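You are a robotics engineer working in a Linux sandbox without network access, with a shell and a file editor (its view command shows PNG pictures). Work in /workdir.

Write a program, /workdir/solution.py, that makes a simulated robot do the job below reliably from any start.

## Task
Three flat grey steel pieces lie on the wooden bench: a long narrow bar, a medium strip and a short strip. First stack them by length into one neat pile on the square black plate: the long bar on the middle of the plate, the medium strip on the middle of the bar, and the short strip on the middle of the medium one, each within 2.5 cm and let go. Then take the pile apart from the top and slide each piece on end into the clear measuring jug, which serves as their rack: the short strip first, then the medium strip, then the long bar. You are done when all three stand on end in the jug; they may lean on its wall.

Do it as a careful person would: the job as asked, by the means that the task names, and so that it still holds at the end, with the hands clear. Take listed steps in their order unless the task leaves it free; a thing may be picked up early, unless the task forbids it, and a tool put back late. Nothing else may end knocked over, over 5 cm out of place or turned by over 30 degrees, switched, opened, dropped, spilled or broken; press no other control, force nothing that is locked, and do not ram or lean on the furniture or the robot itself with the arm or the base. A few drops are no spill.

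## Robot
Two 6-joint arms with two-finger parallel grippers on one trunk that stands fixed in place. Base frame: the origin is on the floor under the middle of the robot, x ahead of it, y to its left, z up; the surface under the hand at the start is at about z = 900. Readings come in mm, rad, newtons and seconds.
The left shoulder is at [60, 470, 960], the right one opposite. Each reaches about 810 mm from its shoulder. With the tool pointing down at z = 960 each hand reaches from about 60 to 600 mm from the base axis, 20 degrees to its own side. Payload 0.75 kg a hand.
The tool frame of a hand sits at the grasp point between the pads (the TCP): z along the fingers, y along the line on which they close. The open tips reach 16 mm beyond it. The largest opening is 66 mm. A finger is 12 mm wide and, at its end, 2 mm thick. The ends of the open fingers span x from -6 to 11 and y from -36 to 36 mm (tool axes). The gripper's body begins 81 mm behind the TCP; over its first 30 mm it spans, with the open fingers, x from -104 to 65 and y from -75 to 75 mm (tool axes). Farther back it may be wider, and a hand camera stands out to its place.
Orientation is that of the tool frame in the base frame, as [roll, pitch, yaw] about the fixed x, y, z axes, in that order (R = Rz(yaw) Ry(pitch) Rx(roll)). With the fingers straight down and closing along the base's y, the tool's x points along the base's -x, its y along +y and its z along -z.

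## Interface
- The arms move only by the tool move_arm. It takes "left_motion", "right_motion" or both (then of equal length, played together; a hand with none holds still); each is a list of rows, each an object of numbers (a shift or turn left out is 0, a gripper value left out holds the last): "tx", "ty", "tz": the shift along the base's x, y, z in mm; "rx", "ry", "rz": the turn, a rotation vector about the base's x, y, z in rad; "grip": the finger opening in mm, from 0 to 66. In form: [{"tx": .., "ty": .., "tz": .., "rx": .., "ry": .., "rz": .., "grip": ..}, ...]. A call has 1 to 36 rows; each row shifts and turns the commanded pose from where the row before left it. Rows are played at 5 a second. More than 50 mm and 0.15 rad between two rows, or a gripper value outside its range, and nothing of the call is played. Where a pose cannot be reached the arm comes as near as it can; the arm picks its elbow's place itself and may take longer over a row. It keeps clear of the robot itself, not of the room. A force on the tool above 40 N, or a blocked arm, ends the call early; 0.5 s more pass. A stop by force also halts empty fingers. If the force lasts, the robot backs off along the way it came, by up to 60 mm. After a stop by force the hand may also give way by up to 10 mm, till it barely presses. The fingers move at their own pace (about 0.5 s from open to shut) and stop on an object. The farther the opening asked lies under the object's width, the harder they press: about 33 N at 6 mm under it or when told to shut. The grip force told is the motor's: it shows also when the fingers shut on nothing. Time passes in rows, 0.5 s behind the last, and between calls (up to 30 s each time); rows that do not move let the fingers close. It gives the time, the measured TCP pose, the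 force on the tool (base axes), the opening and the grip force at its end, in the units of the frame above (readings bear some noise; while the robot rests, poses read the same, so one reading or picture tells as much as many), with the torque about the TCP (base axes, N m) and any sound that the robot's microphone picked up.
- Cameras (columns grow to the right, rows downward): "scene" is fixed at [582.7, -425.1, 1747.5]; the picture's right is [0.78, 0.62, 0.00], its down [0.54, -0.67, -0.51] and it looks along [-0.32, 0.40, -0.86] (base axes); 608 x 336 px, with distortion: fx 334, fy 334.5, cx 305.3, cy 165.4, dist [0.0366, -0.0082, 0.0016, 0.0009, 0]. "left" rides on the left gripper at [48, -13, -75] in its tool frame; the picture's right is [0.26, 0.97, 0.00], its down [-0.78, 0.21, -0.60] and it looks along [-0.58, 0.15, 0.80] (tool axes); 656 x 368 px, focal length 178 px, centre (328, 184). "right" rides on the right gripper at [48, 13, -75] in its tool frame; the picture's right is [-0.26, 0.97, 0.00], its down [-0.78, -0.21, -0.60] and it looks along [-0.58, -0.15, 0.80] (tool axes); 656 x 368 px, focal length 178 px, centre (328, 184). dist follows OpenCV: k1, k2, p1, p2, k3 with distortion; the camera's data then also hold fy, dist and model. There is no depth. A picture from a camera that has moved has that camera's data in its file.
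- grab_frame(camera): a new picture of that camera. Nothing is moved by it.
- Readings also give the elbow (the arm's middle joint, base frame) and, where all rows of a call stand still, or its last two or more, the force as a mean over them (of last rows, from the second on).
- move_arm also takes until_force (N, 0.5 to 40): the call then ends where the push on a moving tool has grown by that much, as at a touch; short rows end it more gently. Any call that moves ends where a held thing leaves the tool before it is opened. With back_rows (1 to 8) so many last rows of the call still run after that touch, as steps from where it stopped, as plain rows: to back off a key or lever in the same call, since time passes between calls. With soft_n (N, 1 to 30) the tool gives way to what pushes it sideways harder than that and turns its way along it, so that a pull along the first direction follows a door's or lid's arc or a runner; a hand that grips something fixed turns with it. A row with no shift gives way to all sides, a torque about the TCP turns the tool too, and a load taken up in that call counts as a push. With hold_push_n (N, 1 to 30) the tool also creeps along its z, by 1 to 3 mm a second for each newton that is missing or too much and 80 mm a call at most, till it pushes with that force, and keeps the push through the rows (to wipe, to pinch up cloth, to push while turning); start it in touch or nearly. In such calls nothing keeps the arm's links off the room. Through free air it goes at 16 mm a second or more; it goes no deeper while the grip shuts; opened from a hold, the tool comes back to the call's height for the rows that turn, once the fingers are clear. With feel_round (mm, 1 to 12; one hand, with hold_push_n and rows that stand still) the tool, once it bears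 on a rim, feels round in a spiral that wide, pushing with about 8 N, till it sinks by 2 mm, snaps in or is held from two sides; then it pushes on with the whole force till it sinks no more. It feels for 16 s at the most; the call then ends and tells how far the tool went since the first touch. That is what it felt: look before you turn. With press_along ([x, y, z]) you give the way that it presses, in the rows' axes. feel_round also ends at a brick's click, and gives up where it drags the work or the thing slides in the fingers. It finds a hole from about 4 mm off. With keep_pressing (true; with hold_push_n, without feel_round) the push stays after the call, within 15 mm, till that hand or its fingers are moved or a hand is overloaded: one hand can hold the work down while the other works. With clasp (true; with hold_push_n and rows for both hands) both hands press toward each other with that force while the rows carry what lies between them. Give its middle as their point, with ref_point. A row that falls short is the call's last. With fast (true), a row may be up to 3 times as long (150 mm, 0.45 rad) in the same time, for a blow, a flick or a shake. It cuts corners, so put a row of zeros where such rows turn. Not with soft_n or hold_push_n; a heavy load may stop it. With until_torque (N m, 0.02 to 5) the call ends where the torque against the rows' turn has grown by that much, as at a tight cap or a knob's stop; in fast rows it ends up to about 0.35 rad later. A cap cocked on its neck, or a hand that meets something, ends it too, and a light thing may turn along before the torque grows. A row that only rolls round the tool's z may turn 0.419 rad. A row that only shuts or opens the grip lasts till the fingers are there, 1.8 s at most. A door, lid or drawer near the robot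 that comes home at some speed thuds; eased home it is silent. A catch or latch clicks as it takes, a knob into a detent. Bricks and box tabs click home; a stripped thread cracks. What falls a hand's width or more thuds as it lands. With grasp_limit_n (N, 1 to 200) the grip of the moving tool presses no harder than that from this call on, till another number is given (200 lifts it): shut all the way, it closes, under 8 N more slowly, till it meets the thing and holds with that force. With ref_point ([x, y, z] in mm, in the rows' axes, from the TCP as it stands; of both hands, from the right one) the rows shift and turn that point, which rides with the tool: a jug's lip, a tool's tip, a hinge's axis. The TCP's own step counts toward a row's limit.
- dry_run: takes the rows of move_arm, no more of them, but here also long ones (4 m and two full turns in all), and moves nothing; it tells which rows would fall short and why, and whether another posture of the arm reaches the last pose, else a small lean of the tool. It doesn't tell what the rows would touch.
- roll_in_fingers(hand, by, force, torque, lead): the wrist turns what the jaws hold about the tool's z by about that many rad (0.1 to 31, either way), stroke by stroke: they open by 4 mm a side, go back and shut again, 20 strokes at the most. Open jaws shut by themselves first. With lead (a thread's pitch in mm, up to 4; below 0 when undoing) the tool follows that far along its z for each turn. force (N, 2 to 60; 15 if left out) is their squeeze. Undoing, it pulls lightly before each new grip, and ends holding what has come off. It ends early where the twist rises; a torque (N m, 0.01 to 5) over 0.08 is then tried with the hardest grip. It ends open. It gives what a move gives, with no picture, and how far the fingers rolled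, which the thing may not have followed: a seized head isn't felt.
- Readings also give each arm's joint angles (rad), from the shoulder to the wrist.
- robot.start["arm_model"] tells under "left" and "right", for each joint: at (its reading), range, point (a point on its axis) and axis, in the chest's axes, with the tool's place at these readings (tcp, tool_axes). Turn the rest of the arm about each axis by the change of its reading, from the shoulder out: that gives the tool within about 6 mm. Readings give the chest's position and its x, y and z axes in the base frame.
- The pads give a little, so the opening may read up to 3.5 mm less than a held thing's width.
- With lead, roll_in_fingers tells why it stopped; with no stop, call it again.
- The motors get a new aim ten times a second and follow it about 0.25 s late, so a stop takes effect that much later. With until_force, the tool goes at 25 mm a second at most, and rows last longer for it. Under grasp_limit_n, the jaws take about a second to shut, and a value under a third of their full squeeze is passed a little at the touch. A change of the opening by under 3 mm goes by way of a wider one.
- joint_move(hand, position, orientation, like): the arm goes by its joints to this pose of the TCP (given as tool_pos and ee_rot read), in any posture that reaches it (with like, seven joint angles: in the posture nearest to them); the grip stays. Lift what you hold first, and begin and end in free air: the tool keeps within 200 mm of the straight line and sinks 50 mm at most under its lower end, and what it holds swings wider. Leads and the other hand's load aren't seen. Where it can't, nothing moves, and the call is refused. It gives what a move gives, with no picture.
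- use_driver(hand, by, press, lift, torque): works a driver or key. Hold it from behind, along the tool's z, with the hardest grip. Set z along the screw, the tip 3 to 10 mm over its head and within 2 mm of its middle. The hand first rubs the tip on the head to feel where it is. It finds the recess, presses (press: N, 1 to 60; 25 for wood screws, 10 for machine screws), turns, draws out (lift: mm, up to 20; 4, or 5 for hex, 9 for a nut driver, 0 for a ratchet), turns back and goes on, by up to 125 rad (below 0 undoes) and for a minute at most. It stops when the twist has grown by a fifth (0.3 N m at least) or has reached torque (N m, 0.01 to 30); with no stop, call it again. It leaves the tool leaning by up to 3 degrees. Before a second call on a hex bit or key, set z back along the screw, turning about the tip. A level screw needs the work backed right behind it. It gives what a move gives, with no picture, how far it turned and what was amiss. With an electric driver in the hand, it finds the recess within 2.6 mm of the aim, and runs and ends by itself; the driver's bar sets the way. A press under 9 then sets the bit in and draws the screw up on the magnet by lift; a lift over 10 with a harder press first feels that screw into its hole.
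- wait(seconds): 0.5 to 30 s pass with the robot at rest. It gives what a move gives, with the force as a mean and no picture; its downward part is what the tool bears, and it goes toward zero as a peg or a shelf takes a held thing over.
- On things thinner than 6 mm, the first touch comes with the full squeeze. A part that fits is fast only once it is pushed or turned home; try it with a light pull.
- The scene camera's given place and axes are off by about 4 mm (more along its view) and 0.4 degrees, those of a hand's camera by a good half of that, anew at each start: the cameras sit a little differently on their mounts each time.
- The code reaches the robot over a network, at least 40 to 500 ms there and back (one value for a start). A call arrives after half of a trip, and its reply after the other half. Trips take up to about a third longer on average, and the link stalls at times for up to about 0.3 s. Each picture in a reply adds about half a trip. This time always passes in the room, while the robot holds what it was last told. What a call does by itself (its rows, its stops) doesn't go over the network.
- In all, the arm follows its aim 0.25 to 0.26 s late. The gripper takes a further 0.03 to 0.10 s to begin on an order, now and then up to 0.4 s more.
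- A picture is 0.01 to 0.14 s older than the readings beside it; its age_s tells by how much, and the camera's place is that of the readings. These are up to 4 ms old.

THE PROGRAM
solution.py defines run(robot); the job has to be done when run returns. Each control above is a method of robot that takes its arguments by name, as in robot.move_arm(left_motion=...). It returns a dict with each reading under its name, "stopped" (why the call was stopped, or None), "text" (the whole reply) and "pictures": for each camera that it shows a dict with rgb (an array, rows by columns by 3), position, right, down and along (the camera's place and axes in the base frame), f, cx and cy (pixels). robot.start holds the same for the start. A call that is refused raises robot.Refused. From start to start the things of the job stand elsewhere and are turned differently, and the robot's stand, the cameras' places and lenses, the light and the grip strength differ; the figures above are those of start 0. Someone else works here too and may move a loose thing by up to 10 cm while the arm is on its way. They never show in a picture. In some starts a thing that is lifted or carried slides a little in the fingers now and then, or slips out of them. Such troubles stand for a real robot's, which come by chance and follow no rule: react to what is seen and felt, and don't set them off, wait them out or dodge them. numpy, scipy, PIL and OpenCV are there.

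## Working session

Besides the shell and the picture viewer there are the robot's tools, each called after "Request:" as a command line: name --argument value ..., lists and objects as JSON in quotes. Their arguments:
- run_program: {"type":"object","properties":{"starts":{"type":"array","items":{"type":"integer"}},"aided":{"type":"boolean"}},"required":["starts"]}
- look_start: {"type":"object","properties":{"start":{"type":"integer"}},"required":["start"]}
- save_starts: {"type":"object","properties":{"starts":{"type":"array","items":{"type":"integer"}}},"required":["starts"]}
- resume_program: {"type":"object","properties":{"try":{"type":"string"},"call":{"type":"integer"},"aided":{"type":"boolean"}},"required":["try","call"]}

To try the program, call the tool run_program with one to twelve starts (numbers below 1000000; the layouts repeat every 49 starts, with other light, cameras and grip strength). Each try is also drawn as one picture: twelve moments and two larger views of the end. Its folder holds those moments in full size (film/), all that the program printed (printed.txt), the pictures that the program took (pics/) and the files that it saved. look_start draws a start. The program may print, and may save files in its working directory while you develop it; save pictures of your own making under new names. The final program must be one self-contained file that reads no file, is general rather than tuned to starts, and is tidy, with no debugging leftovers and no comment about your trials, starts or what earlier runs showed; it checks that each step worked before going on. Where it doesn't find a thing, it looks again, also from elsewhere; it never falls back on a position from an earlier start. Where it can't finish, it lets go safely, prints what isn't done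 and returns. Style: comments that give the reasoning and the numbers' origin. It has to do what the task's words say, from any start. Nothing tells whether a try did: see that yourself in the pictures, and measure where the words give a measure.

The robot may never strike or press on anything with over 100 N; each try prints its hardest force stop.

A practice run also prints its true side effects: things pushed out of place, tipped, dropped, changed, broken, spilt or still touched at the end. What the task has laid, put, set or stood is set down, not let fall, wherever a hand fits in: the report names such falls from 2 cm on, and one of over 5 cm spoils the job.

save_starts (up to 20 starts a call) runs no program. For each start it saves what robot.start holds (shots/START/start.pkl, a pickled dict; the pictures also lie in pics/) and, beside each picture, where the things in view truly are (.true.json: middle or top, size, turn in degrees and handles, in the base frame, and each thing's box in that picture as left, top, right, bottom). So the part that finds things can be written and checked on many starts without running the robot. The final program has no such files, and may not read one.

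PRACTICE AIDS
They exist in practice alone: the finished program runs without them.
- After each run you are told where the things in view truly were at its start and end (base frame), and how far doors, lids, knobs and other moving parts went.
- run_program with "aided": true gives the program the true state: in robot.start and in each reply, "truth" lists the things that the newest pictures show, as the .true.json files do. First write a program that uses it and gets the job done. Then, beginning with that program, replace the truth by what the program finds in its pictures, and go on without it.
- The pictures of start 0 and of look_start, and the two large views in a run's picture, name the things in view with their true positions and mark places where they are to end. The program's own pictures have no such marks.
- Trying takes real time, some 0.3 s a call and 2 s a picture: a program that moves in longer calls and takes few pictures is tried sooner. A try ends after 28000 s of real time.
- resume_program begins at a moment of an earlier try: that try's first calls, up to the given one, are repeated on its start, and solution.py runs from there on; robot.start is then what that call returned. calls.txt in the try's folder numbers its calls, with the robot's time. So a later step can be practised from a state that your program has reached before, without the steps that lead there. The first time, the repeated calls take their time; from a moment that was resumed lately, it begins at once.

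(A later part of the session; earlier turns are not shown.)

Request:
run_program --starts '[445,447,448,450,451,452,454,455,456,457,458,459]' --aided true

```text
start 445: the program ran to its end; ended at 529 s after 459 calls; force stops 0; side effects: none; picture: runs/045_start445/film.png
truly, at the start (base frame, mm): sawn flat bar middle [374.0, -10.0, 905.0], turned -180.0 degrees; scaly cover plate middle [484.0, 143.0, 903.0], turned -172.0 degrees; long butt strip middle [503.0, -152.0, 904.0], turned -180.0 degrees; short butt strip middle [479.0, 472.0, 904.0], turned -180.0 degrees; water jug middle [343.0, 321.0, 972.0], turned 162.0 degrees
truly, at the end (base frame, mm): sawn flat bar middle [377.0, 306.0, 1007.0], turned -28.0 degrees; scaly cover plate middle [484.0, 143.0, 903.0], turned -172.0 degrees; long butt strip middle [364.0, 314.0, 969.0], turned 151.0 degrees; short butt strip middle [375.0, 312.0, 955.0], turned -52.0 degrees; water jug middle [345.0, 320.0, 972.0], turned 163.0 degrees; vice jaw middle [255.0, 820.0, 970.0], slid to -0.0 (shut 0.0, open 80.0); vice screw bar middle [180.0, 820.0, 946.0], turned to -0.0 degrees (shut 0.0, open 200.0)
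truly, parts that move: vice jaw slides from 0 (shut) to 80 (open) mm: -0 at the start, -0 to -0 on the way, -0 at the end; vice screw bar turns from 0 (shut) to 200 (open) degrees: -0 at the start, -0 to -0 on the way, -0 at the end; right fitting bench drawer slides from 0 (shut) to 415 (open) mm: 0 at the start, 0 to 0 on the way, 0 at the end
[122] Trying again: the medium strip has slipped out of the fingers.
[207] Trying again: the medium strip has slipped out of the fingers.
[527] Done: the pile was built, and all three pieces stand in the jug.
END ('lon', 124, 912.0, 20) ('med', 124, 904.0, 5) ('sho', 126, 904.0, 16)
calls 459 looks 52 cpu 22

start 447: the program ran to its end; ended at 662 s after 598 calls; force stops 0; side effects: none; picture: runs/045_start447/film.png
truly, at the start (base frame, mm): sawn flat bar middle [335.0, -123.0, 905.0], turned -180.0 degrees; scaly cover plate middle [483.0, 38.0, 903.0], turned -9.0 degrees; long butt strip middle [430.0, -230.0, 904.0], turned -180.0 degrees; short butt strip middle [407.0, 307.0, 904.0], turned -180.0 degrees; water jug middle [435.0, 198.0, 972.0], turned 0.0 degrees
truly, at the end (base frame, mm): sawn flat bar middle [432.0, 178.0, 1006.0], turned 133.0 degrees; scaly cover plate middle [483.0, 38.0, 903.0], turned -9.0 degrees; long butt strip middle [426.0, 193.0, 969.0], turned 142.0 degrees; short butt strip middle [429.0, 190.0, 955.0], turned -38.0 degrees; water jug middle [437.0, 196.0, 972.0], turned 0.0 degrees
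truly, parts that move: vice jaw slides from 0 (shut) to 80 (open) mm: -0 at the start, -0 to -0 on the way, -0 at the end; vice screw bar turns from 0 (shut) to 200 (open) degrees: -0 at the start, -0 to -0 on the way, -0 at the end
[150] Trying again: the short strip has slipped out of the fingers.
[243] Trying again: the short strip has slipped out of the fingers.
[660] Done: the pile was built, and all three pieces stand in the jug.
END ('lon', 123, 911.0, 20) ('med', 123, 904.0, 4) ('sho', 126, 904.0, 8)
calls 598 looks 63 cpu 33

start 448: the program ran to its end; ended at 543 s after 462 calls; force stops 0; side effects: none; picture: runs/045_start448/film.png
truly, at the start (base frame, mm): sawn flat bar middle [336.0, -162.0, 905.0], turned 180.0 degrees; scaly cover plate middle [444.0, -14.0, 903.0], turned -120.0 degrees; long butt strip middle [338.0, -269.0, 904.0], turned 180.0 degrees; short butt strip middle [389.0, 332.0, 904.0], turned 180.0 degrees; jug top [335.0, 204.0, 904.0], turned 176.0 degrees; water jug middle [320.0, 205.0, 972.0], turned 176.0 degrees
truly, at the end (base frame, mm): sawn flat bar middle [350.0, 185.0, 1008.0], turned 133.0 degrees; scaly cover plate middle [445.0, -14.0, 903.0], turned -120.0 degrees; long butt strip middle [345.0, 202.0, 969.0], turned 149.0 degrees; short butt strip middle [344.0, 198.0, 954.0], turned 137.0 degrees; water jug middle [322.0, 203.0, 972.0], turned 176.0 degrees
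truly, parts that move: left fitting bench drawer slides from 0 (shut) to 415 (open) mm: 0 at the start, 0 to 0 on the way, 0 at the end; right fitting bench drawer slides from 0 (shut) to 415 (open) mm: 0 at the start, 0 to 0 on the way, 0 at the end; vice jaw slides from 0 (shut) to 80 (open) mm: -0 at the start, -0 to -0 on the way, -0 at the end; vice screw bar turns from 0 (shut) to 200 (open) degrees: -0 at the start, -0 to -0 on the way, -0 at the end
[138] Trying again: the medium strip has slipped out of the fingers.
[233] Trying again: the short strip has slipped out of the fingers.
[268] Trying again: the short strip has slipped out of the fingers.
[541] Done: the pile was built, and all three pieces stand in the jug.
END ('lon', 125, 915.0, 21) ('med', 125, 904.0, 8) ('sho', 128, 904.0, 8)
calls 462 looks 56 cpu 21

start 450: the program ran to its end; ended at 462 s after 395 calls; force stops 0; side effects: none; picture: runs/045_start450/film.png
truly, at the start (base frame, mm): sawn flat bar middle [640.0, -218.0, 905.0], turned -180.0 degrees; scaly cover plate middle [443.0, -94.0, 903.0], turned 165.0 degrees; long butt strip middle [541.0, -281.0, 904.0], turned -180.0 degrees; short butt strip middle [553.0, 220.0, 904.0], turned -180.0 degrees; water jug middle [372.0, 123.0, 972.0], turned 65.0 degrees
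truly, at the end (base frame, mm): sawn flat bar middle [379.0, 96.0, 1001.0], turned -50.0 degrees; scaly cover plate middle [443.0, -94.0, 903.0], turned 165.0 degrees; long butt strip middle [374.0, 102.0, 970.0], turned -50.0 degrees; vice jaw middle [255.0, 770.0, 970.0], slid to -0.0 (shut 0.0, open 80.0); vice screw bar middle [180.0, 770.0, 946.0], turned to -0.0 degrees (shut 0.0, open 200.0)
truly, parts that move: vice jaw slides from 0 (shut) to 80 (open) mm: -0 at the start, -0 to -0 on the way, -0 at the end; vice screw bar turns from 0 (shut) to 200 (open) degrees: -0 at the start, -0 to -0 on the way, -0 at the end
[460] Done: the pile was built, and all three pieces stand in the jug.
END ('lon', 121, 904.0, 16) ('med', 121, 904.0, 8) ('sho', 123, 904.0, 11)
calls 395 looks 48 cpu 20

start 451: the program ran to its end; ended at 502 s after 447 calls; force stops 0; side effects: none; picture: runs/045_start451/film.png
truly, at the start (base frame, mm): sawn flat bar middle [491.0, -69.0, 905.0], turned -180.0 degrees; scaly cover plate middle [472.0, 93.0, 903.0], turned -117.0 degrees; long butt strip middle [356.0, -202.0, 904.0], turned -180.0 degrees; short butt strip middle [475.0, 454.0, 904.0], turned -180.0 degrees; jug top [431.0, 305.0, 904.0], turned -21.0 degrees; water jug middle [445.0, 300.0, 972.0], turned -21.0 degrees; steel offcut middle [737.0, 283.0, 918.0], turned -110.0 degrees; safety goggles middle [760.0, 500.0, 937.0], turned -90.0 degrees; steel offcut middle [735.0, 237.0, 918.0], turned 30.0 degrees; scrap dish middle [760.0, 260.0, 921.0], turned -180.0 degrees; steel offcut middle [784.0, 283.0, 918.0], turned -180.0 degrees; steel offcut middle [787.0, 236.0, 918.0], turned -40.0 degrees
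truly, at the end (base frame, mm): sawn flat bar middle [451.0, 298.0, 1001.0], turned 156.0 degrees; scaly cover plate middle [472.0, 93.0, 903.0], turned -117.0 degrees; long butt strip middle [444.0, 301.0, 971.0], turned 156.0 degrees; short butt strip middle [448.0, 300.0, 956.0], turned 156.0 degrees; vice jaw middle [255.0, 820.0, 970.0], slid to -0.0 (shut 0.0, open 80.0); vice screw bar middle [180.0, 820.0, 946.0], turned to -0.0 degrees (shut 0.0, open 200.0); water jug middle [451.0, 299.0, 972.0], turned -18.0 degrees
truly, parts that move: vice jaw slides from 0 (shut) to 80 (open) mm: -0 at the start, -0 to -0 on the way, -0 at the end; vice screw bar turns from 0 (shut) to 200 (open) degrees: -0 at the start, -0 to -0 on the way, -0 at the end; left fitting bench drawer slides from 0 (shut) to 415 (open) mm: 0 at the start, 0 to 0 on the way, 0 at the end
[500] Done: the pile was built, and all three pieces stand in the jug.
END ('lon', 121, 904.0, 14) ('med', 121, 904.0, 7) ('sho', 123, 904.0, 11)
calls 447 looks 46 cpu 19

start 452: the program ran to its end; ended at 464 s after 400 calls; force stops 0; side effects: none; picture: runs/045_start452/film.png
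truly, at the start (base frame, mm): sawn flat bar middle [354.0, -228.0, 905.0], turned -180.0 degrees; scaly cover plate middle [316.0, -120.0, 903.0], turned -180.0 degrees; long butt strip middle [424.0, -373.0, 904.0], turned -180.0 degrees; short butt strip middle [316.0, 286.0, 904.0], turned -180.0 degrees; jug top [382.0, 66.0, 904.0], turned 106.0 degrees; water jug middle [378.0, 80.0, 972.0], turned 106.0 degrees; sanding block middle [626.0, -450.0, 915.0], turned -180.0 degrees; lid middle [750.0, -60.0, 1019.0], turned -180.0 degrees
truly, at the end (base frame, mm): sawn flat bar middle [399.0, 50.0, 1005.0], turned 134.0 degrees; scaly cover plate middle [316.0, -120.0, 903.0], turned -180.0 degrees; long butt strip middle [386.0, 57.0, 969.0], turned 127.0 degrees; short butt strip middle [387.0, 52.0, 955.0], turned -48.0 degrees; sanding block middle [626.0, -450.0, 915.0], turned -180.0 degrees
truly, parts that move: vice jaw slides from 0 (shut) to 80 (open) mm: -0 at the start, -0 to -0 on the way, -0 at the end; vice screw bar turns from 0 (shut) to 200 (open) degrees: -0 at the start, -0 to -0 on the way, -0 at the end; left fitting bench drawer slides from 0 (shut) to 415 (open) mm: 0 at the start, 0 to 0 on the way, 0 at the end; right fitting bench drawer slides from 0 (shut) to 415 (open) mm: 0 at the start, 0 to 0 on the way, 0 at the end
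[81] Trying again: the long bar has slipped out of the fingers.
[462] Done: the pile was built, and all three pieces stand in the jug.
END ('lon', 124, 910.0, 19) ('med', 124, 904.0, 7) ('sho', 127, 904.0, 12)
calls 400 looks 42 cpu 13

start 454: the program ran to its end; ended at 420 s after 360 calls; force stops 0; side effects: none; picture: runs/045_start454/film.png
truly, at the start (base frame, mm): sawn flat bar middle [496.0, -238.0, 905.0], turned -180.0 degrees; scaly cover plate middle [436.0, -73.0, 903.0], turned -138.0 degrees; long butt strip middle [379.0, -389.0, 904.0], turned -180.0 degrees; short butt strip middle [453.0, 253.0, 904.0], turned -180.0 degrees; jug top [451.0, 115.0, 904.0], turned 176.0 degrees; water jug middle [436.0, 116.0, 972.0], turned 176.0 degrees; right fitting bench drawer middle [498.0, -179.0, 778.0], slid to 0.0 (shut 0.0, open 415.0); sanding block middle [715.0, -400.0, 915.0], turned -180.0 degrees
truly, at the end (base frame, mm): sawn flat bar middle [463.0, 94.0, 1007.0], turned -49.0 degrees; scaly cover plate middle [436.0, -73.0, 903.0], turned -138.0 degrees; long butt strip middle [462.0, 112.0, 969.0], turned -33.0 degrees; short butt strip middle [467.0, 112.0, 954.0], turned -39.0 degrees
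truly, parts that move: right fitting bench drawer slides from 0 (shut) to 415 (open) mm: 0 at the start, 0 to 0 on the way, 0 at the end; vice jaw slides from 0 (shut) to 80 (open) mm: -0 at the start, -0 to -0 on the way, -0 at the end; left fitting bench drawer slides from 0 (shut) to 415 (open) mm: 0 at the start, 0 to 0 on the way, 0 at the end
[418] Done: the pile was built, and all three pieces stand in the jug.
END ('lon', 123, 911.0, 20) ('med', 124, 904.0, 8) ('sho', 128, 904.0, 13)
calls 360 looks 42 cpu 15

start 455: the program ran to its end; ended at 483 s after 417 calls; force stops 0; side effects: none; picture: runs/045_start455/film.png
truly, at the start (base frame, mm): sawn flat bar middle [375.0, -354.0, 905.0], turned 180.0 degrees; scaly cover plate middle [413.0, -209.0, 903.0], turned -178.0 degrees; long butt strip middle [360.0, -441.0, 904.0], turned 180.0 degrees; short butt strip middle [477.0, 199.0, 904.0], turned 180.0 degrees; vice jaw middle [255.0, 720.0, 970.0], slid to -0.0 (shut 0.0, open 80.0); sanding block middle [700.0, -516.0, 915.0], turned 180.0 degrees; safety goggles middle [760.0, 400.0, 937.0], turned -90.0 degrees; water jug middle [429.0, 9.0, 972.0], turned -30.0 degrees
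truly, at the end (base frame, mm): sawn flat bar middle [428.0, 33.0, 1007.0], turned 53.0 degrees; scaly cover plate middle [413.0, -209.0, 903.0], turned -178.0 degrees; long butt strip middle [419.0, 22.0, 969.0], turned 54.0 degrees; short butt strip middle [421.0, 25.0, 955.0], turned 54.0 degrees; jug top [417.0, 18.0, 904.0], turned -30.0 degrees; vice screw bar middle [180.0, 720.0, 946.0], turned to -0.0 degrees (shut 0.0, open 200.0)
truly, parts that move: vice jaw slides from 0 (shut) to 80 (open) mm: -0 at the start, -0 to -0 on the way, -0 at the end; vice screw bar turns from 0 (shut) to 200 (open) degrees: -0 at the start, -0 to -0 on the way, -0 at the end; left fitting bench drawer slides from 0 (shut) to 415 (open) mm: 0 at the start, 0 to 0 on the way, 0 at the end
[481] Done: the pile was built, and all three pieces stand in the jug.
END ('lon', 123, 912.0, 19) ('med', 123, 904.0, 5) ('sho', 126, 904.0, 8)
calls 417 looks 50 cpu 19

start 456: the program ran to its end; ended at 403 s after 361 calls; force stops 0; side effects: none; picture: runs/045_start456/film.png
truly, at the start (base frame, mm): sawn flat bar middle [526.0, -258.0, 905.0], turned 180.0 degrees; scaly cover plate middle [355.0, -100.0, 903.0], turned 112.0 degrees; long butt strip middle [547.0, -310.0, 904.0], turned 180.0 degrees; short butt strip middle [415.0, 288.0, 904.0], turned 180.0 degrees; water jug middle [476.0, 102.0, 972.0], turned -99.0 degrees; bench grinder wheels middle [550.0, -1080.0, 1025.0], turned to 0.0 degrees (shut 0.0, open 180.0)
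truly, at the end (base frame, mm): sawn flat bar middle [494.0, 103.0, 1006.0], turned 139.0 degrees; scaly cover plate middle [355.0, -100.0, 903.0], turned 112.0 degrees; long butt strip middle [485.0, 113.0, 969.0], turned 144.0 degrees; short butt strip middle [488.0, 111.0, 955.0], turned -36.0 degrees
truly, parts that move: bench grinder wheels turns from 0 (shut) to 180 (open) degrees: 0 at the start, 0 to 0 on the way, 0 at the end; right fitting bench drawer slides from 0 (shut) to 415 (open) mm: 0 at the start, 0 to 0 on the way, 0 at the end; vice jaw slides from 0 (shut) to 80 (open) mm: -0 at the start, -0 to -0 on the way, -0 at the end; vice screw bar turns from 0 (shut) to 200 (open) degrees: -0 at the start, -0 to -0 on the way, -0 at the end
[402] Done: the pile was built, and all three pieces stand in the jug.
END ('lon', 123, 911.0, 18) ('med', 123, 904.0, 4) ('sho', 126, 904.0, 8)
calls 361 looks 44 cpu 13

start 457: the program ran to its end; ended at 533 s after 367 calls; force stops 0; side effects: none; picture: runs/045_start457/film.png
truly, at the start (base frame, mm): sawn flat bar middle [351.0, -181.0, 905.0], turned 180.0 degrees; scaly cover plate middle [359.0, -61.0, 903.0], turned 174.0 degrees; long butt strip middle [522.0, -261.0, 904.0], turned 180.0 degrees; short butt strip middle [320.0, 359.0, 904.0], turned 180.0 degrees; water jug middle [482.0, 119.0, 972.0], turned -91.0 degrees
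truly, at the end (base frame, mm): sawn flat bar middle [499.0, 119.0, 1007.0], turned 140.0 degrees; scaly cover plate middle [359.0, -61.0, 903.0], turned 174.0 degrees; long butt strip middle [488.0, 129.0, 969.0], turned 140.0 degrees; short butt strip middle [491.0, 126.0, 955.0], turned -39.0 degrees; vice jaw middle [255.0, 820.0, 970.0], slid to -0.0 (shut 0.0, open 80.0); vice screw bar middle [180.0, 820.0, 946.0], turned to -0.0 degrees (shut 0.0, open 200.0)
truly, parts that move: vice jaw slides from 0 (shut) to 80 (open) mm: -0 at the start, -0 to -0 on the way, -0 at the end; vice screw bar turns from 0 (shut) to 200 (open) degrees: -0 at the start, -0 to -0 on the way, -0 at the end; left fitting bench drawer slides from 0 (shut) to 415 (open) mm: 0 at the start, 0 to 0 on the way, 0 at the end
[529] Done: the pile was built, and all three pieces stand in the jug.
END ('lon', 123, 912.0, 19) ('med', 123, 904.0, 4) ('sho', 126, 904.0, 8)
calls 367 looks 43 cpu 13

start 458: the program ran to its end; ended at 768 s after 634 calls; force stops 0; side effects: none; picture: runs/045_start458/film.png
truly, at the start (base frame, mm): sawn flat bar middle [637.0, -246.0, 905.0], turned 180.0 degrees; scaly cover plate middle [612.0, -94.0, 903.0], turned -159.0 degrees; long butt strip middle [562.0, -341.0, 904.0], turned 180.0 degrees; short butt strip middle [607.0, 320.0, 904.0], turned 180.0 degrees; water jug middle [596.0, 188.0, 972.0], turned 170.0 degrees
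truly, at the end (base frame, mm): sawn flat bar middle [628.0, 181.0, 1002.0], turned 149.0 degrees; scaly cover plate middle [612.0, -94.0, 903.0], turned -159.0 degrees; long butt strip middle [618.0, 187.0, 969.0], turned 144.0 degrees
truly, parts that move: vice jaw slides from 0 (shut) to 80 (open) mm: -0 at the start, -0 to -0 on the way, -0 at the end; right fitting bench drawer slides from 0 (shut) to 415 (open) mm: 0 at the start, 0 to 0 on the way, 0 at the end; left fitting bench drawer slides from 0 (shut) to 415 (open) mm: 0 at the start, 0 to 0 on the way, 0 at the end; vice screw bar turns from 0 (shut) to 200 (open) degrees: -0 at the start, -0 to -0 on the way, -0 at the end
[266] Trying again: the short strip has slipped out of the fingers.
[673] Trying again: the long bar has slipped out of the fingers.
[766] Done: the pile was built, and all three pieces stand in the jug.
END ('lon', 124, 907.0, 21) ('med', 124, 904.0, 10) ('sho', 129, 904.0, 9)
calls 634 looks 68 cpu 40

start 459: the program ran to its end; ended at 493 s after 389 calls; force stops 0; side effects: none; picture: runs/045_start459/film.png
truly, at the start (base frame, mm): sawn flat bar middle [348.0, -215.0, 905.0], turned 180.0 degrees; scaly cover plate middle [366.0, -95.0, 903.0], turned 8.0 degrees; long butt strip middle [416.0, -377.0, 904.0], turned 180.0 degrees; short butt strip middle [326.0, 281.0, 904.0], turned 180.0 degrees; water jug middle [538.0, 51.0, 972.0], turned -104.0 degrees
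truly, at the end (base frame, mm): sawn flat bar middle [553.0, 61.0, 1007.0], turned 140.0 degrees; scaly cover plate middle [366.0, -95.0, 903.0], turned 8.0 degrees; long butt strip middle [541.0, 70.0, 969.0], turned 140.0 degrees; short butt strip middle [544.0, 67.0, 955.0], turned -41.0 degrees; vice jaw middle [255.0, 820.0, 970.0], slid to -0.0 (shut 0.0, open 80.0); vice screw bar middle [180.0, 820.0, 946.0], turned to -0.0 degrees (shut 0.0, open 200.0)
truly, parts that move: vice jaw slides from 0 (shut) to 80 (open) mm: -0 at the start, -0 to -0 on the way, -0 at the end; vice screw bar turns from 0 (shut) to 200 (open) degrees: -0 at the start, -0 to -0 on the way, -0 at the end; left fitting bench drawer slides from 0 (shut) to 415 (open) mm: 0 at the start, 0 to 0 on the way, 0 at the end
[490] Done: the pile was built, and all three pieces stand in the jug.
END ('lon', 123, 912.0, 19) ('med', 123, 904.0, 4) ('sho', 126, 904.0, 8)
calls 389 looks 44 cpu 13
```

```bash
cd /workdir; ls; cat mk.sh; wc -l src/*.py final.py; diff -r src bak/c12b | head
```

```text
bak
cl.py
dev
ds.py
dv.py
e1.py
e10.py
e11.py
e12.py
e13.py
e14.py
e15.py
e16.py
e17.py
e18.py
e19.py
e2.py
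e20.py
e21.py
e22.py
e23.py
e24.py
e3.py
e4.py
e5.py
e6.py
e7.py
e8.py
e9.py
ed.py
exp_common.py
feas.py
ff.py
final.py
fit0.py
fit1.py
fr.py
fr2.py
fr3.py
fr4.py
fr5.py
ft.py
heap.py
jl.py
jugnew.py
jv.py
keep
kin.py
lg.sh
lk.py
mk.sh
mks.sh
mock.py
mont.py
mp.py
o1.txt
o2.txt
pics
runs
shots
sl.py
solution.py
src
start0
t1.py
t10.py
t11.py
t12.py
t13.py
t14.py
t15.py
t16.py
t17.py
t18.py
t19.py
t2.py
t20.py
t21.py
t22.py
t23.py
t24.py
t25.py
t3.py
t30.py
t31.py
t32.py
t33.py
t34.py
t35.py
t36.py
t37.py
t38.py
t39.py
t4.py
t40.py
t41.py
t42.py
t43.py
t44.py
t45.py
t46.py
t5.py
t50.py
t51.py
t52.py
t53.py
t54.py
t55.py
t6.py
t60.py
t61.py
t62.py
t63.py
t64.py
t65.py
t7.py
t8.py
t9.py
tab.py
tk.py
tk2.py
#!/bin/sh
cd /workdir; cat src/p1.py src/p2.py src/p3.py src/p4.py > final.py
if [ "$1" = final ]; then cp final.py solution.py; else cat final.py src/devhook.py > solution.py; fi
python -c "import solution" && wc -l solution.py
    88 src/devhook.py
   252 src/p1.py
   799 src/p2.py
   511 src/p3.py
   764 src/p4.py
    55 src/scen.py
  2326 final.py
  4795 total
```

```bash
cd /workdir; ./mk.sh final; cat src/p1.py
```

```text
2326 solution.py
"""Stack three steel pieces on the plate, then stand them on end in the jug.

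Units are mm and rad in the robot's base frame; a pose is a 4 x 4 matrix.

The arms' readings are off by millimetres and degrees, so every picture is used twice: the edges
of the things correct both their places and a model of those errors (class World). All motion is
planned in true poses and turned into readings at the last moment (class Hand).

The pieces are too flat to be gripped from the side and too heavy to be held level by one end.
So each is pinched near one end, that end is raised, and the piece swivels between the fingertips
under its own weight until it hangs; then it is clamped and lowered to the jug's floor.
"""
import contextlib

import cv2
import numpy as np
from scipy.optimize import least_squares
from scipy.spatial.transform import Rotation

DEG = np.pi / 180
UP = np.array([0.0, 0.0, 1.0])
BENCH = 900.0
FRONT = 300.0  # the bench's near edge lies at this x or before it, by how the robot stands
# The part of the bench that is searched (x from, x to, y from, y to): all that the arms can reach.
AREA = (230.0, 740.0, -560.0, 600.0)

BAR, MEDIUM, SHORT, PLATE, JUG = "long bar", "medium strip", "short strip", "plate", "jug"
PIECES = (BAR, MEDIUM, SHORT)
THINGS = PIECES + (PLATE, JUG)
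# Length, width and thickness.
SIZE = {BAR: (220, 30, 10), MEDIUM: (150, 50, 8), SHORT: (120, 50, 8), PLATE: (140, 140, 6)}
WEIGHT = {name: np.prod(SIZE[name]) * 77e-6 for name in PIECES}  # in N, as steel
# The moment about a shoulder (N m) up to which it lifts: that of the rated payload, half a metre out.
# Beyond it the shoulder still holds and lowers, since then its friction helps.
LIFTS = 13.6
# The jug is a cone; its handle and its spout stand out on opposite sides.
JUG_FLOOR, JUG_RIM, WATER_LEVEL = 904.0, 1045.0, 968.5
FOOT_RADIUS, RIM_RADIUS, WALL, HANDLE_REACH, SPOUT_REACH = 50.5, 60.0, 2.5, 101.0, 72.0
# The middle line of the handle: radius, height and half its width.
HANDLE = np.array([[68, 1035, 12], [77, 1035, 12], [86, 1032, 11], [93, 1025, 10], [96, 1012, 9], [96, 998, 8],
                   [96, 984, 8], [96, 970, 7], [95, 956, 6], [95, 942, 5]], float)
BEARINGS = np.arange(72) * 5 * DEG

OPEN = 66.0
# Cross-sections of a finger: tool z, x from and to, and from and to outward of the pad's plane.
FINGER = np.array([[16, -2, 8, 0, 2], [-20, -12, 16, 1, 17], [-42, -14, 22, 3, 23],
                   [-55, -17, 28, 5, 26], [-70, -17, 24, 5, 26], [-100, -30, 21, 5, 26]], float)
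# The outline of an open fingertip as its own camera sees it: tool x, outward of the pad, tool z.
FINGERTIP = np.array([[15.4, 17.2, -20], [8, 2, 16.2], [8, 0, 16.2], [-1.8, 0, 16.2], [-14.3, 3.3, -20]])


class Stuck(Exception):
    """A step cannot be done as things stand; the text says why."""


# ---------------------------------------------------------------------------------- geometry

def turn(axis, angle):
    """Rotation matrices about axis 0, 1 or 2, for any array of angles."""
    angle = np.asarray(angle, float)
    i, j = (axis + 1) % 3, (axis + 2) % 3
    R = np.zeros(angle.shape + (3, 3))
    R[..., axis, axis] = 1
    R[..., i, i] = R[..., j, j] = np.cos(angle)
    R[..., j, i] = np.sin(angle)
    R[..., i, j] = -R[..., j, i]
    return R


def pose(R, p):
    p = np.asarray(p, float)
    T = np.zeros(np.broadcast_shapes(R.shape[:-2], p.shape[:-1]) + (4, 4))
    T[..., :3, :3], T[..., :3, 3], T[..., 3, 3] = R, p, 1
    return T


def carry(T, points):
    """Points (k, 3) given in the frames T (..., 4, 4), as (..., k, 3) in the outer frame."""
    return points @ np.swapaxes(T[..., :3, :3], -1, -2) + T[..., None, :3, 3]


def nudged(T, twist):
    """T shifted by twist[:3] and turned about its own origin by twist[3:], in the outer axes."""
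    R = cv2.Rodrigues(np.array(twist[3:], float))[0]
    return pose(R @ T[..., :3, :3], T[..., :3, 3] + twist[:3])


def twist_between(start, goal):
    return np.r_[(goal - start)[:3, 3], Rotation.from_matrix(goal[:3, :3] @ start[:3, :3].T).as_rotvec()]


def apart(a, b):
    """How far poses lie from each other; a turn counts as the way of a 200 mm lever."""
    change = a - b
    return np.maximum(length(change[..., :3, 3]), 200 * np.sqrt((change[..., :3, :3] ** 2).sum((-2, -1)) / 2))


def strides(T):
    return apart(T[..., 1:, :, :], T[..., :-1, :, :])


def shifted(T, shift):
    return pose(T[..., :3, :3], T[..., :3, 3] + shift)


def heading(yaw):
    yaw = np.asarray(yaw, float)
    return np.stack([np.cos(yaw), np.sin(yaw), 0 * yaw], -1)


def wrap(angle, period=2 * np.pi):
    return (angle + period / 2) % period - period / 2


def length(vectors):
    return np.sqrt((np.asarray(vectors) ** 2).sum(-1))


def grid(*axes):
    """All combinations of the values given, as one flat array for each axis."""
    return [a.ravel() for a in np.meshgrid(*[np.asarray(a, float) for a in axes], indexing="ij")]


def block(x, y, z, counts=(2, 2, 2)):
    """Points that fill a box given by its three ranges."""
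    return np.stack(grid(*[np.linspace(*r, n) for r, n in zip((x, y, z), counts)]), -1)


def body(name, counts=(2, 2, 2), grown=0.0):
    """Points of a flat thing in its own frame, which lies in its middle with x along it."""
    return block(*[(-s / 2 - grown, s / 2 + grown) for s in SIZE[name]], counts)


def hand_pose(point, yaw, tilt, anchor=(0.0, 0.0, 0.0)):
    """The tool pose that has the tool point `anchor` at `point`.

    The fingers close level and across the heading `yaw`; they point down and, by `tilt`, ahead.
    """
    R = turn(2, yaw) @ turn(1, -np.asarray(tilt)) @ np.diag([-1.0, 1.0, -1.0])
    return pose(R, point - (R @ np.asarray(anchor, float)[..., None])[..., 0])


def yaw_and_tilt(T):
    return np.arctan2(-T[..., 0, 1], T[..., 1, 1]), np.arctan2(-T[..., 2, 0], -T[..., 2, 2])


def finger_sections(opening, side):
    """The corners of one finger's cross-sections, in the tool frame."""
    return np.array([[[x, side * (opening / 2 + y), z] for x in (x0, x1) for y in (y0, y1)]
                     for z, x0, x1, y0, y1 in FINGER])


def tip_height(T):
    """The height of the fingertips' lowest corner."""
    return carry(T, FINGERTIP[2:4])[..., 2].min(-1)


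class Arm:
    """The kinematics of an arm: waist, rise of the upper arm, elbow, roll, wrist bend, spin."""

    TOOL_ON_LINK = np.array([[0.0, 0, 1], [0, 1, 0], [-1, 0, 0]])

    def __init__(self, side, start):
        model = start["arm_model"][side]
        points = np.array(model["point"], float)
        self.side = side
        self.shoulder = points[1] + start["chest position"]
        self.upper, self.fore = length(points[3] - points[1]), length(points[5] - points[3])
        self.hand = length(np.array(model["tcp"]) - points[5])
        self.mount = np.linalg.inv(self.reading(start)) @ camera_pose(start["pictures"][side])

    def reading(self, reply):
        R = Rotation.from_euler("xyz", reply[self.side + "_ee_rot"]).as_matrix()
        return pose(R, reply[self.side + "_tool_pos"])

    def bearing(self, point):
        return np.arctan2(point[..., 1] - self.shoulder[1], point[..., 0] - self.shoulder[0])

    def wrist(self, T):
        return T[..., :3, 3] - self.hand * T[..., :3, 2]

    def elbow(self, q):
        return self.shoulder + self.upper * (turn(2, q[..., 0]) @ turn(1, -q[..., 1]))[..., 0]

    def burden(self, T, load):
        """The moment about the shoulder in N m, with the arm's 2.6 kg lumped at elbow, wrist and tool."""
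        q = self.joints(T)
        moment = sum(weight * (point - self.shoulder) for weight, point in (
            (10.6, self.elbow(q)), (10.6, self.wrist(T)), (4.5 + np.asarray(load)[..., None], T[..., :3, 3])))
        return (moment * heading(q[..., 0])).sum(-1) / 1000

    def joints(self, T):
        """Joint angles for tool poses; a wrist out of reach gives a straight elbow."""
        to_wrist = self.wrist(T) - self.shoulder
        span, a, b = length(to_wrist), self.upper, self.fore
        waist = np.arctan2(to_wrist[..., 1], to_wrist[..., 0])
        rise = (np.arcsin(to_wrist[..., 2] / span)
                + np.arccos(np.clip((a * a + span ** 2 - b * b) / (2 * a * span), -1, 1)))
        elbow = np.arccos(np.clip((span ** 2 - a * a - b * b) / (2 * a * b), -1, 1))
        M = turn(1, rise - elbow) @ turn(2, -waist) @ T[..., :3, :3] @ self.TOOL_ON_LINK.T
        return np.stack([waist, rise, elbow, np.arctan2(M[..., 1, 0], -M[..., 2, 0]),
                         np.arccos(np.clip(M[..., 0, 0], -1, 1)),
                         np.arctan2(M[..., 0, 1], M[..., 0, 2])], -1)

    def tool(self, q):
        fore = turn(2, q[..., 0]) @ turn(1, q[..., 2] - q[..., 1])
        link = fore @ turn(0, q[..., 3]) @ turn(1, q[..., 4]) @ turn(0, q[..., 5])
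        return pose(link @ self.TOOL_ON_LINK,
                    self.elbow(q) + self.fore * fore[..., 0] + self.hand * link[..., 0])


def camera_pose(data):
    left, _, right = np.linalg.svd(np.array([data["right"], data["down"], data["along"]], float).T)
    return pose(left @ right, data["position"])


class Held:
    """A piece between the fingertips, which leaves it three freedoms in the pads' plane.

    `swing` is the angle from the fingers' direction to the piece's far end, toward the camera's
    side; `ahead` and `above` place the piece's middle from the fingertips, along it and across it.
    """

    TIPS = np.array([5.0, 0.0, 13.0])

    def __init__(self, name, swing, ahead, above):
        self.name, self.swing, self.ahead, self.above = name, swing, ahead, above
        along = np.stack([np.sin(swing), 0 * swing, np.cos(swing)], -1)
        normal = np.stack([-np.cos(swing), 0 * swing, np.sin(swing)], -1)
        axes = np.stack([along, np.cross(normal, along), normal], -1)
        self.frame = pose(axes, self.TIPS + along * np.asarray(ahead)[..., None]
                          + normal * np.asarray(above)[..., None])

    @classmethod
    def between(cls, name, tool, piece):
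        """The hold of fingers at the pose `tool` on a piece at the pose `piece`."""
        relative = np.linalg.inv(tool) @ piece
        along = relative[:3, 0] * np.sign(relative[1, 1])
        offset = relative[:3, 3] - cls.TIPS
        return cls(name, np.arctan2(along[0], along[2]), offset @ along, offset @ relative[:3, 2])

    def swung(self, swing):
        return Held(self.name, swing, self.ahead, self.above)

    @property
    def hangs(self):
        return self.ahead > 20 and self.swing > -40 * DEG

    @property
    def foot(self):
        """The middle of the far end, in the tool frame."""
        return self.frame[:3, 3] + self.frame[:3, 0] * SIZE[self.name][0] / 2
```

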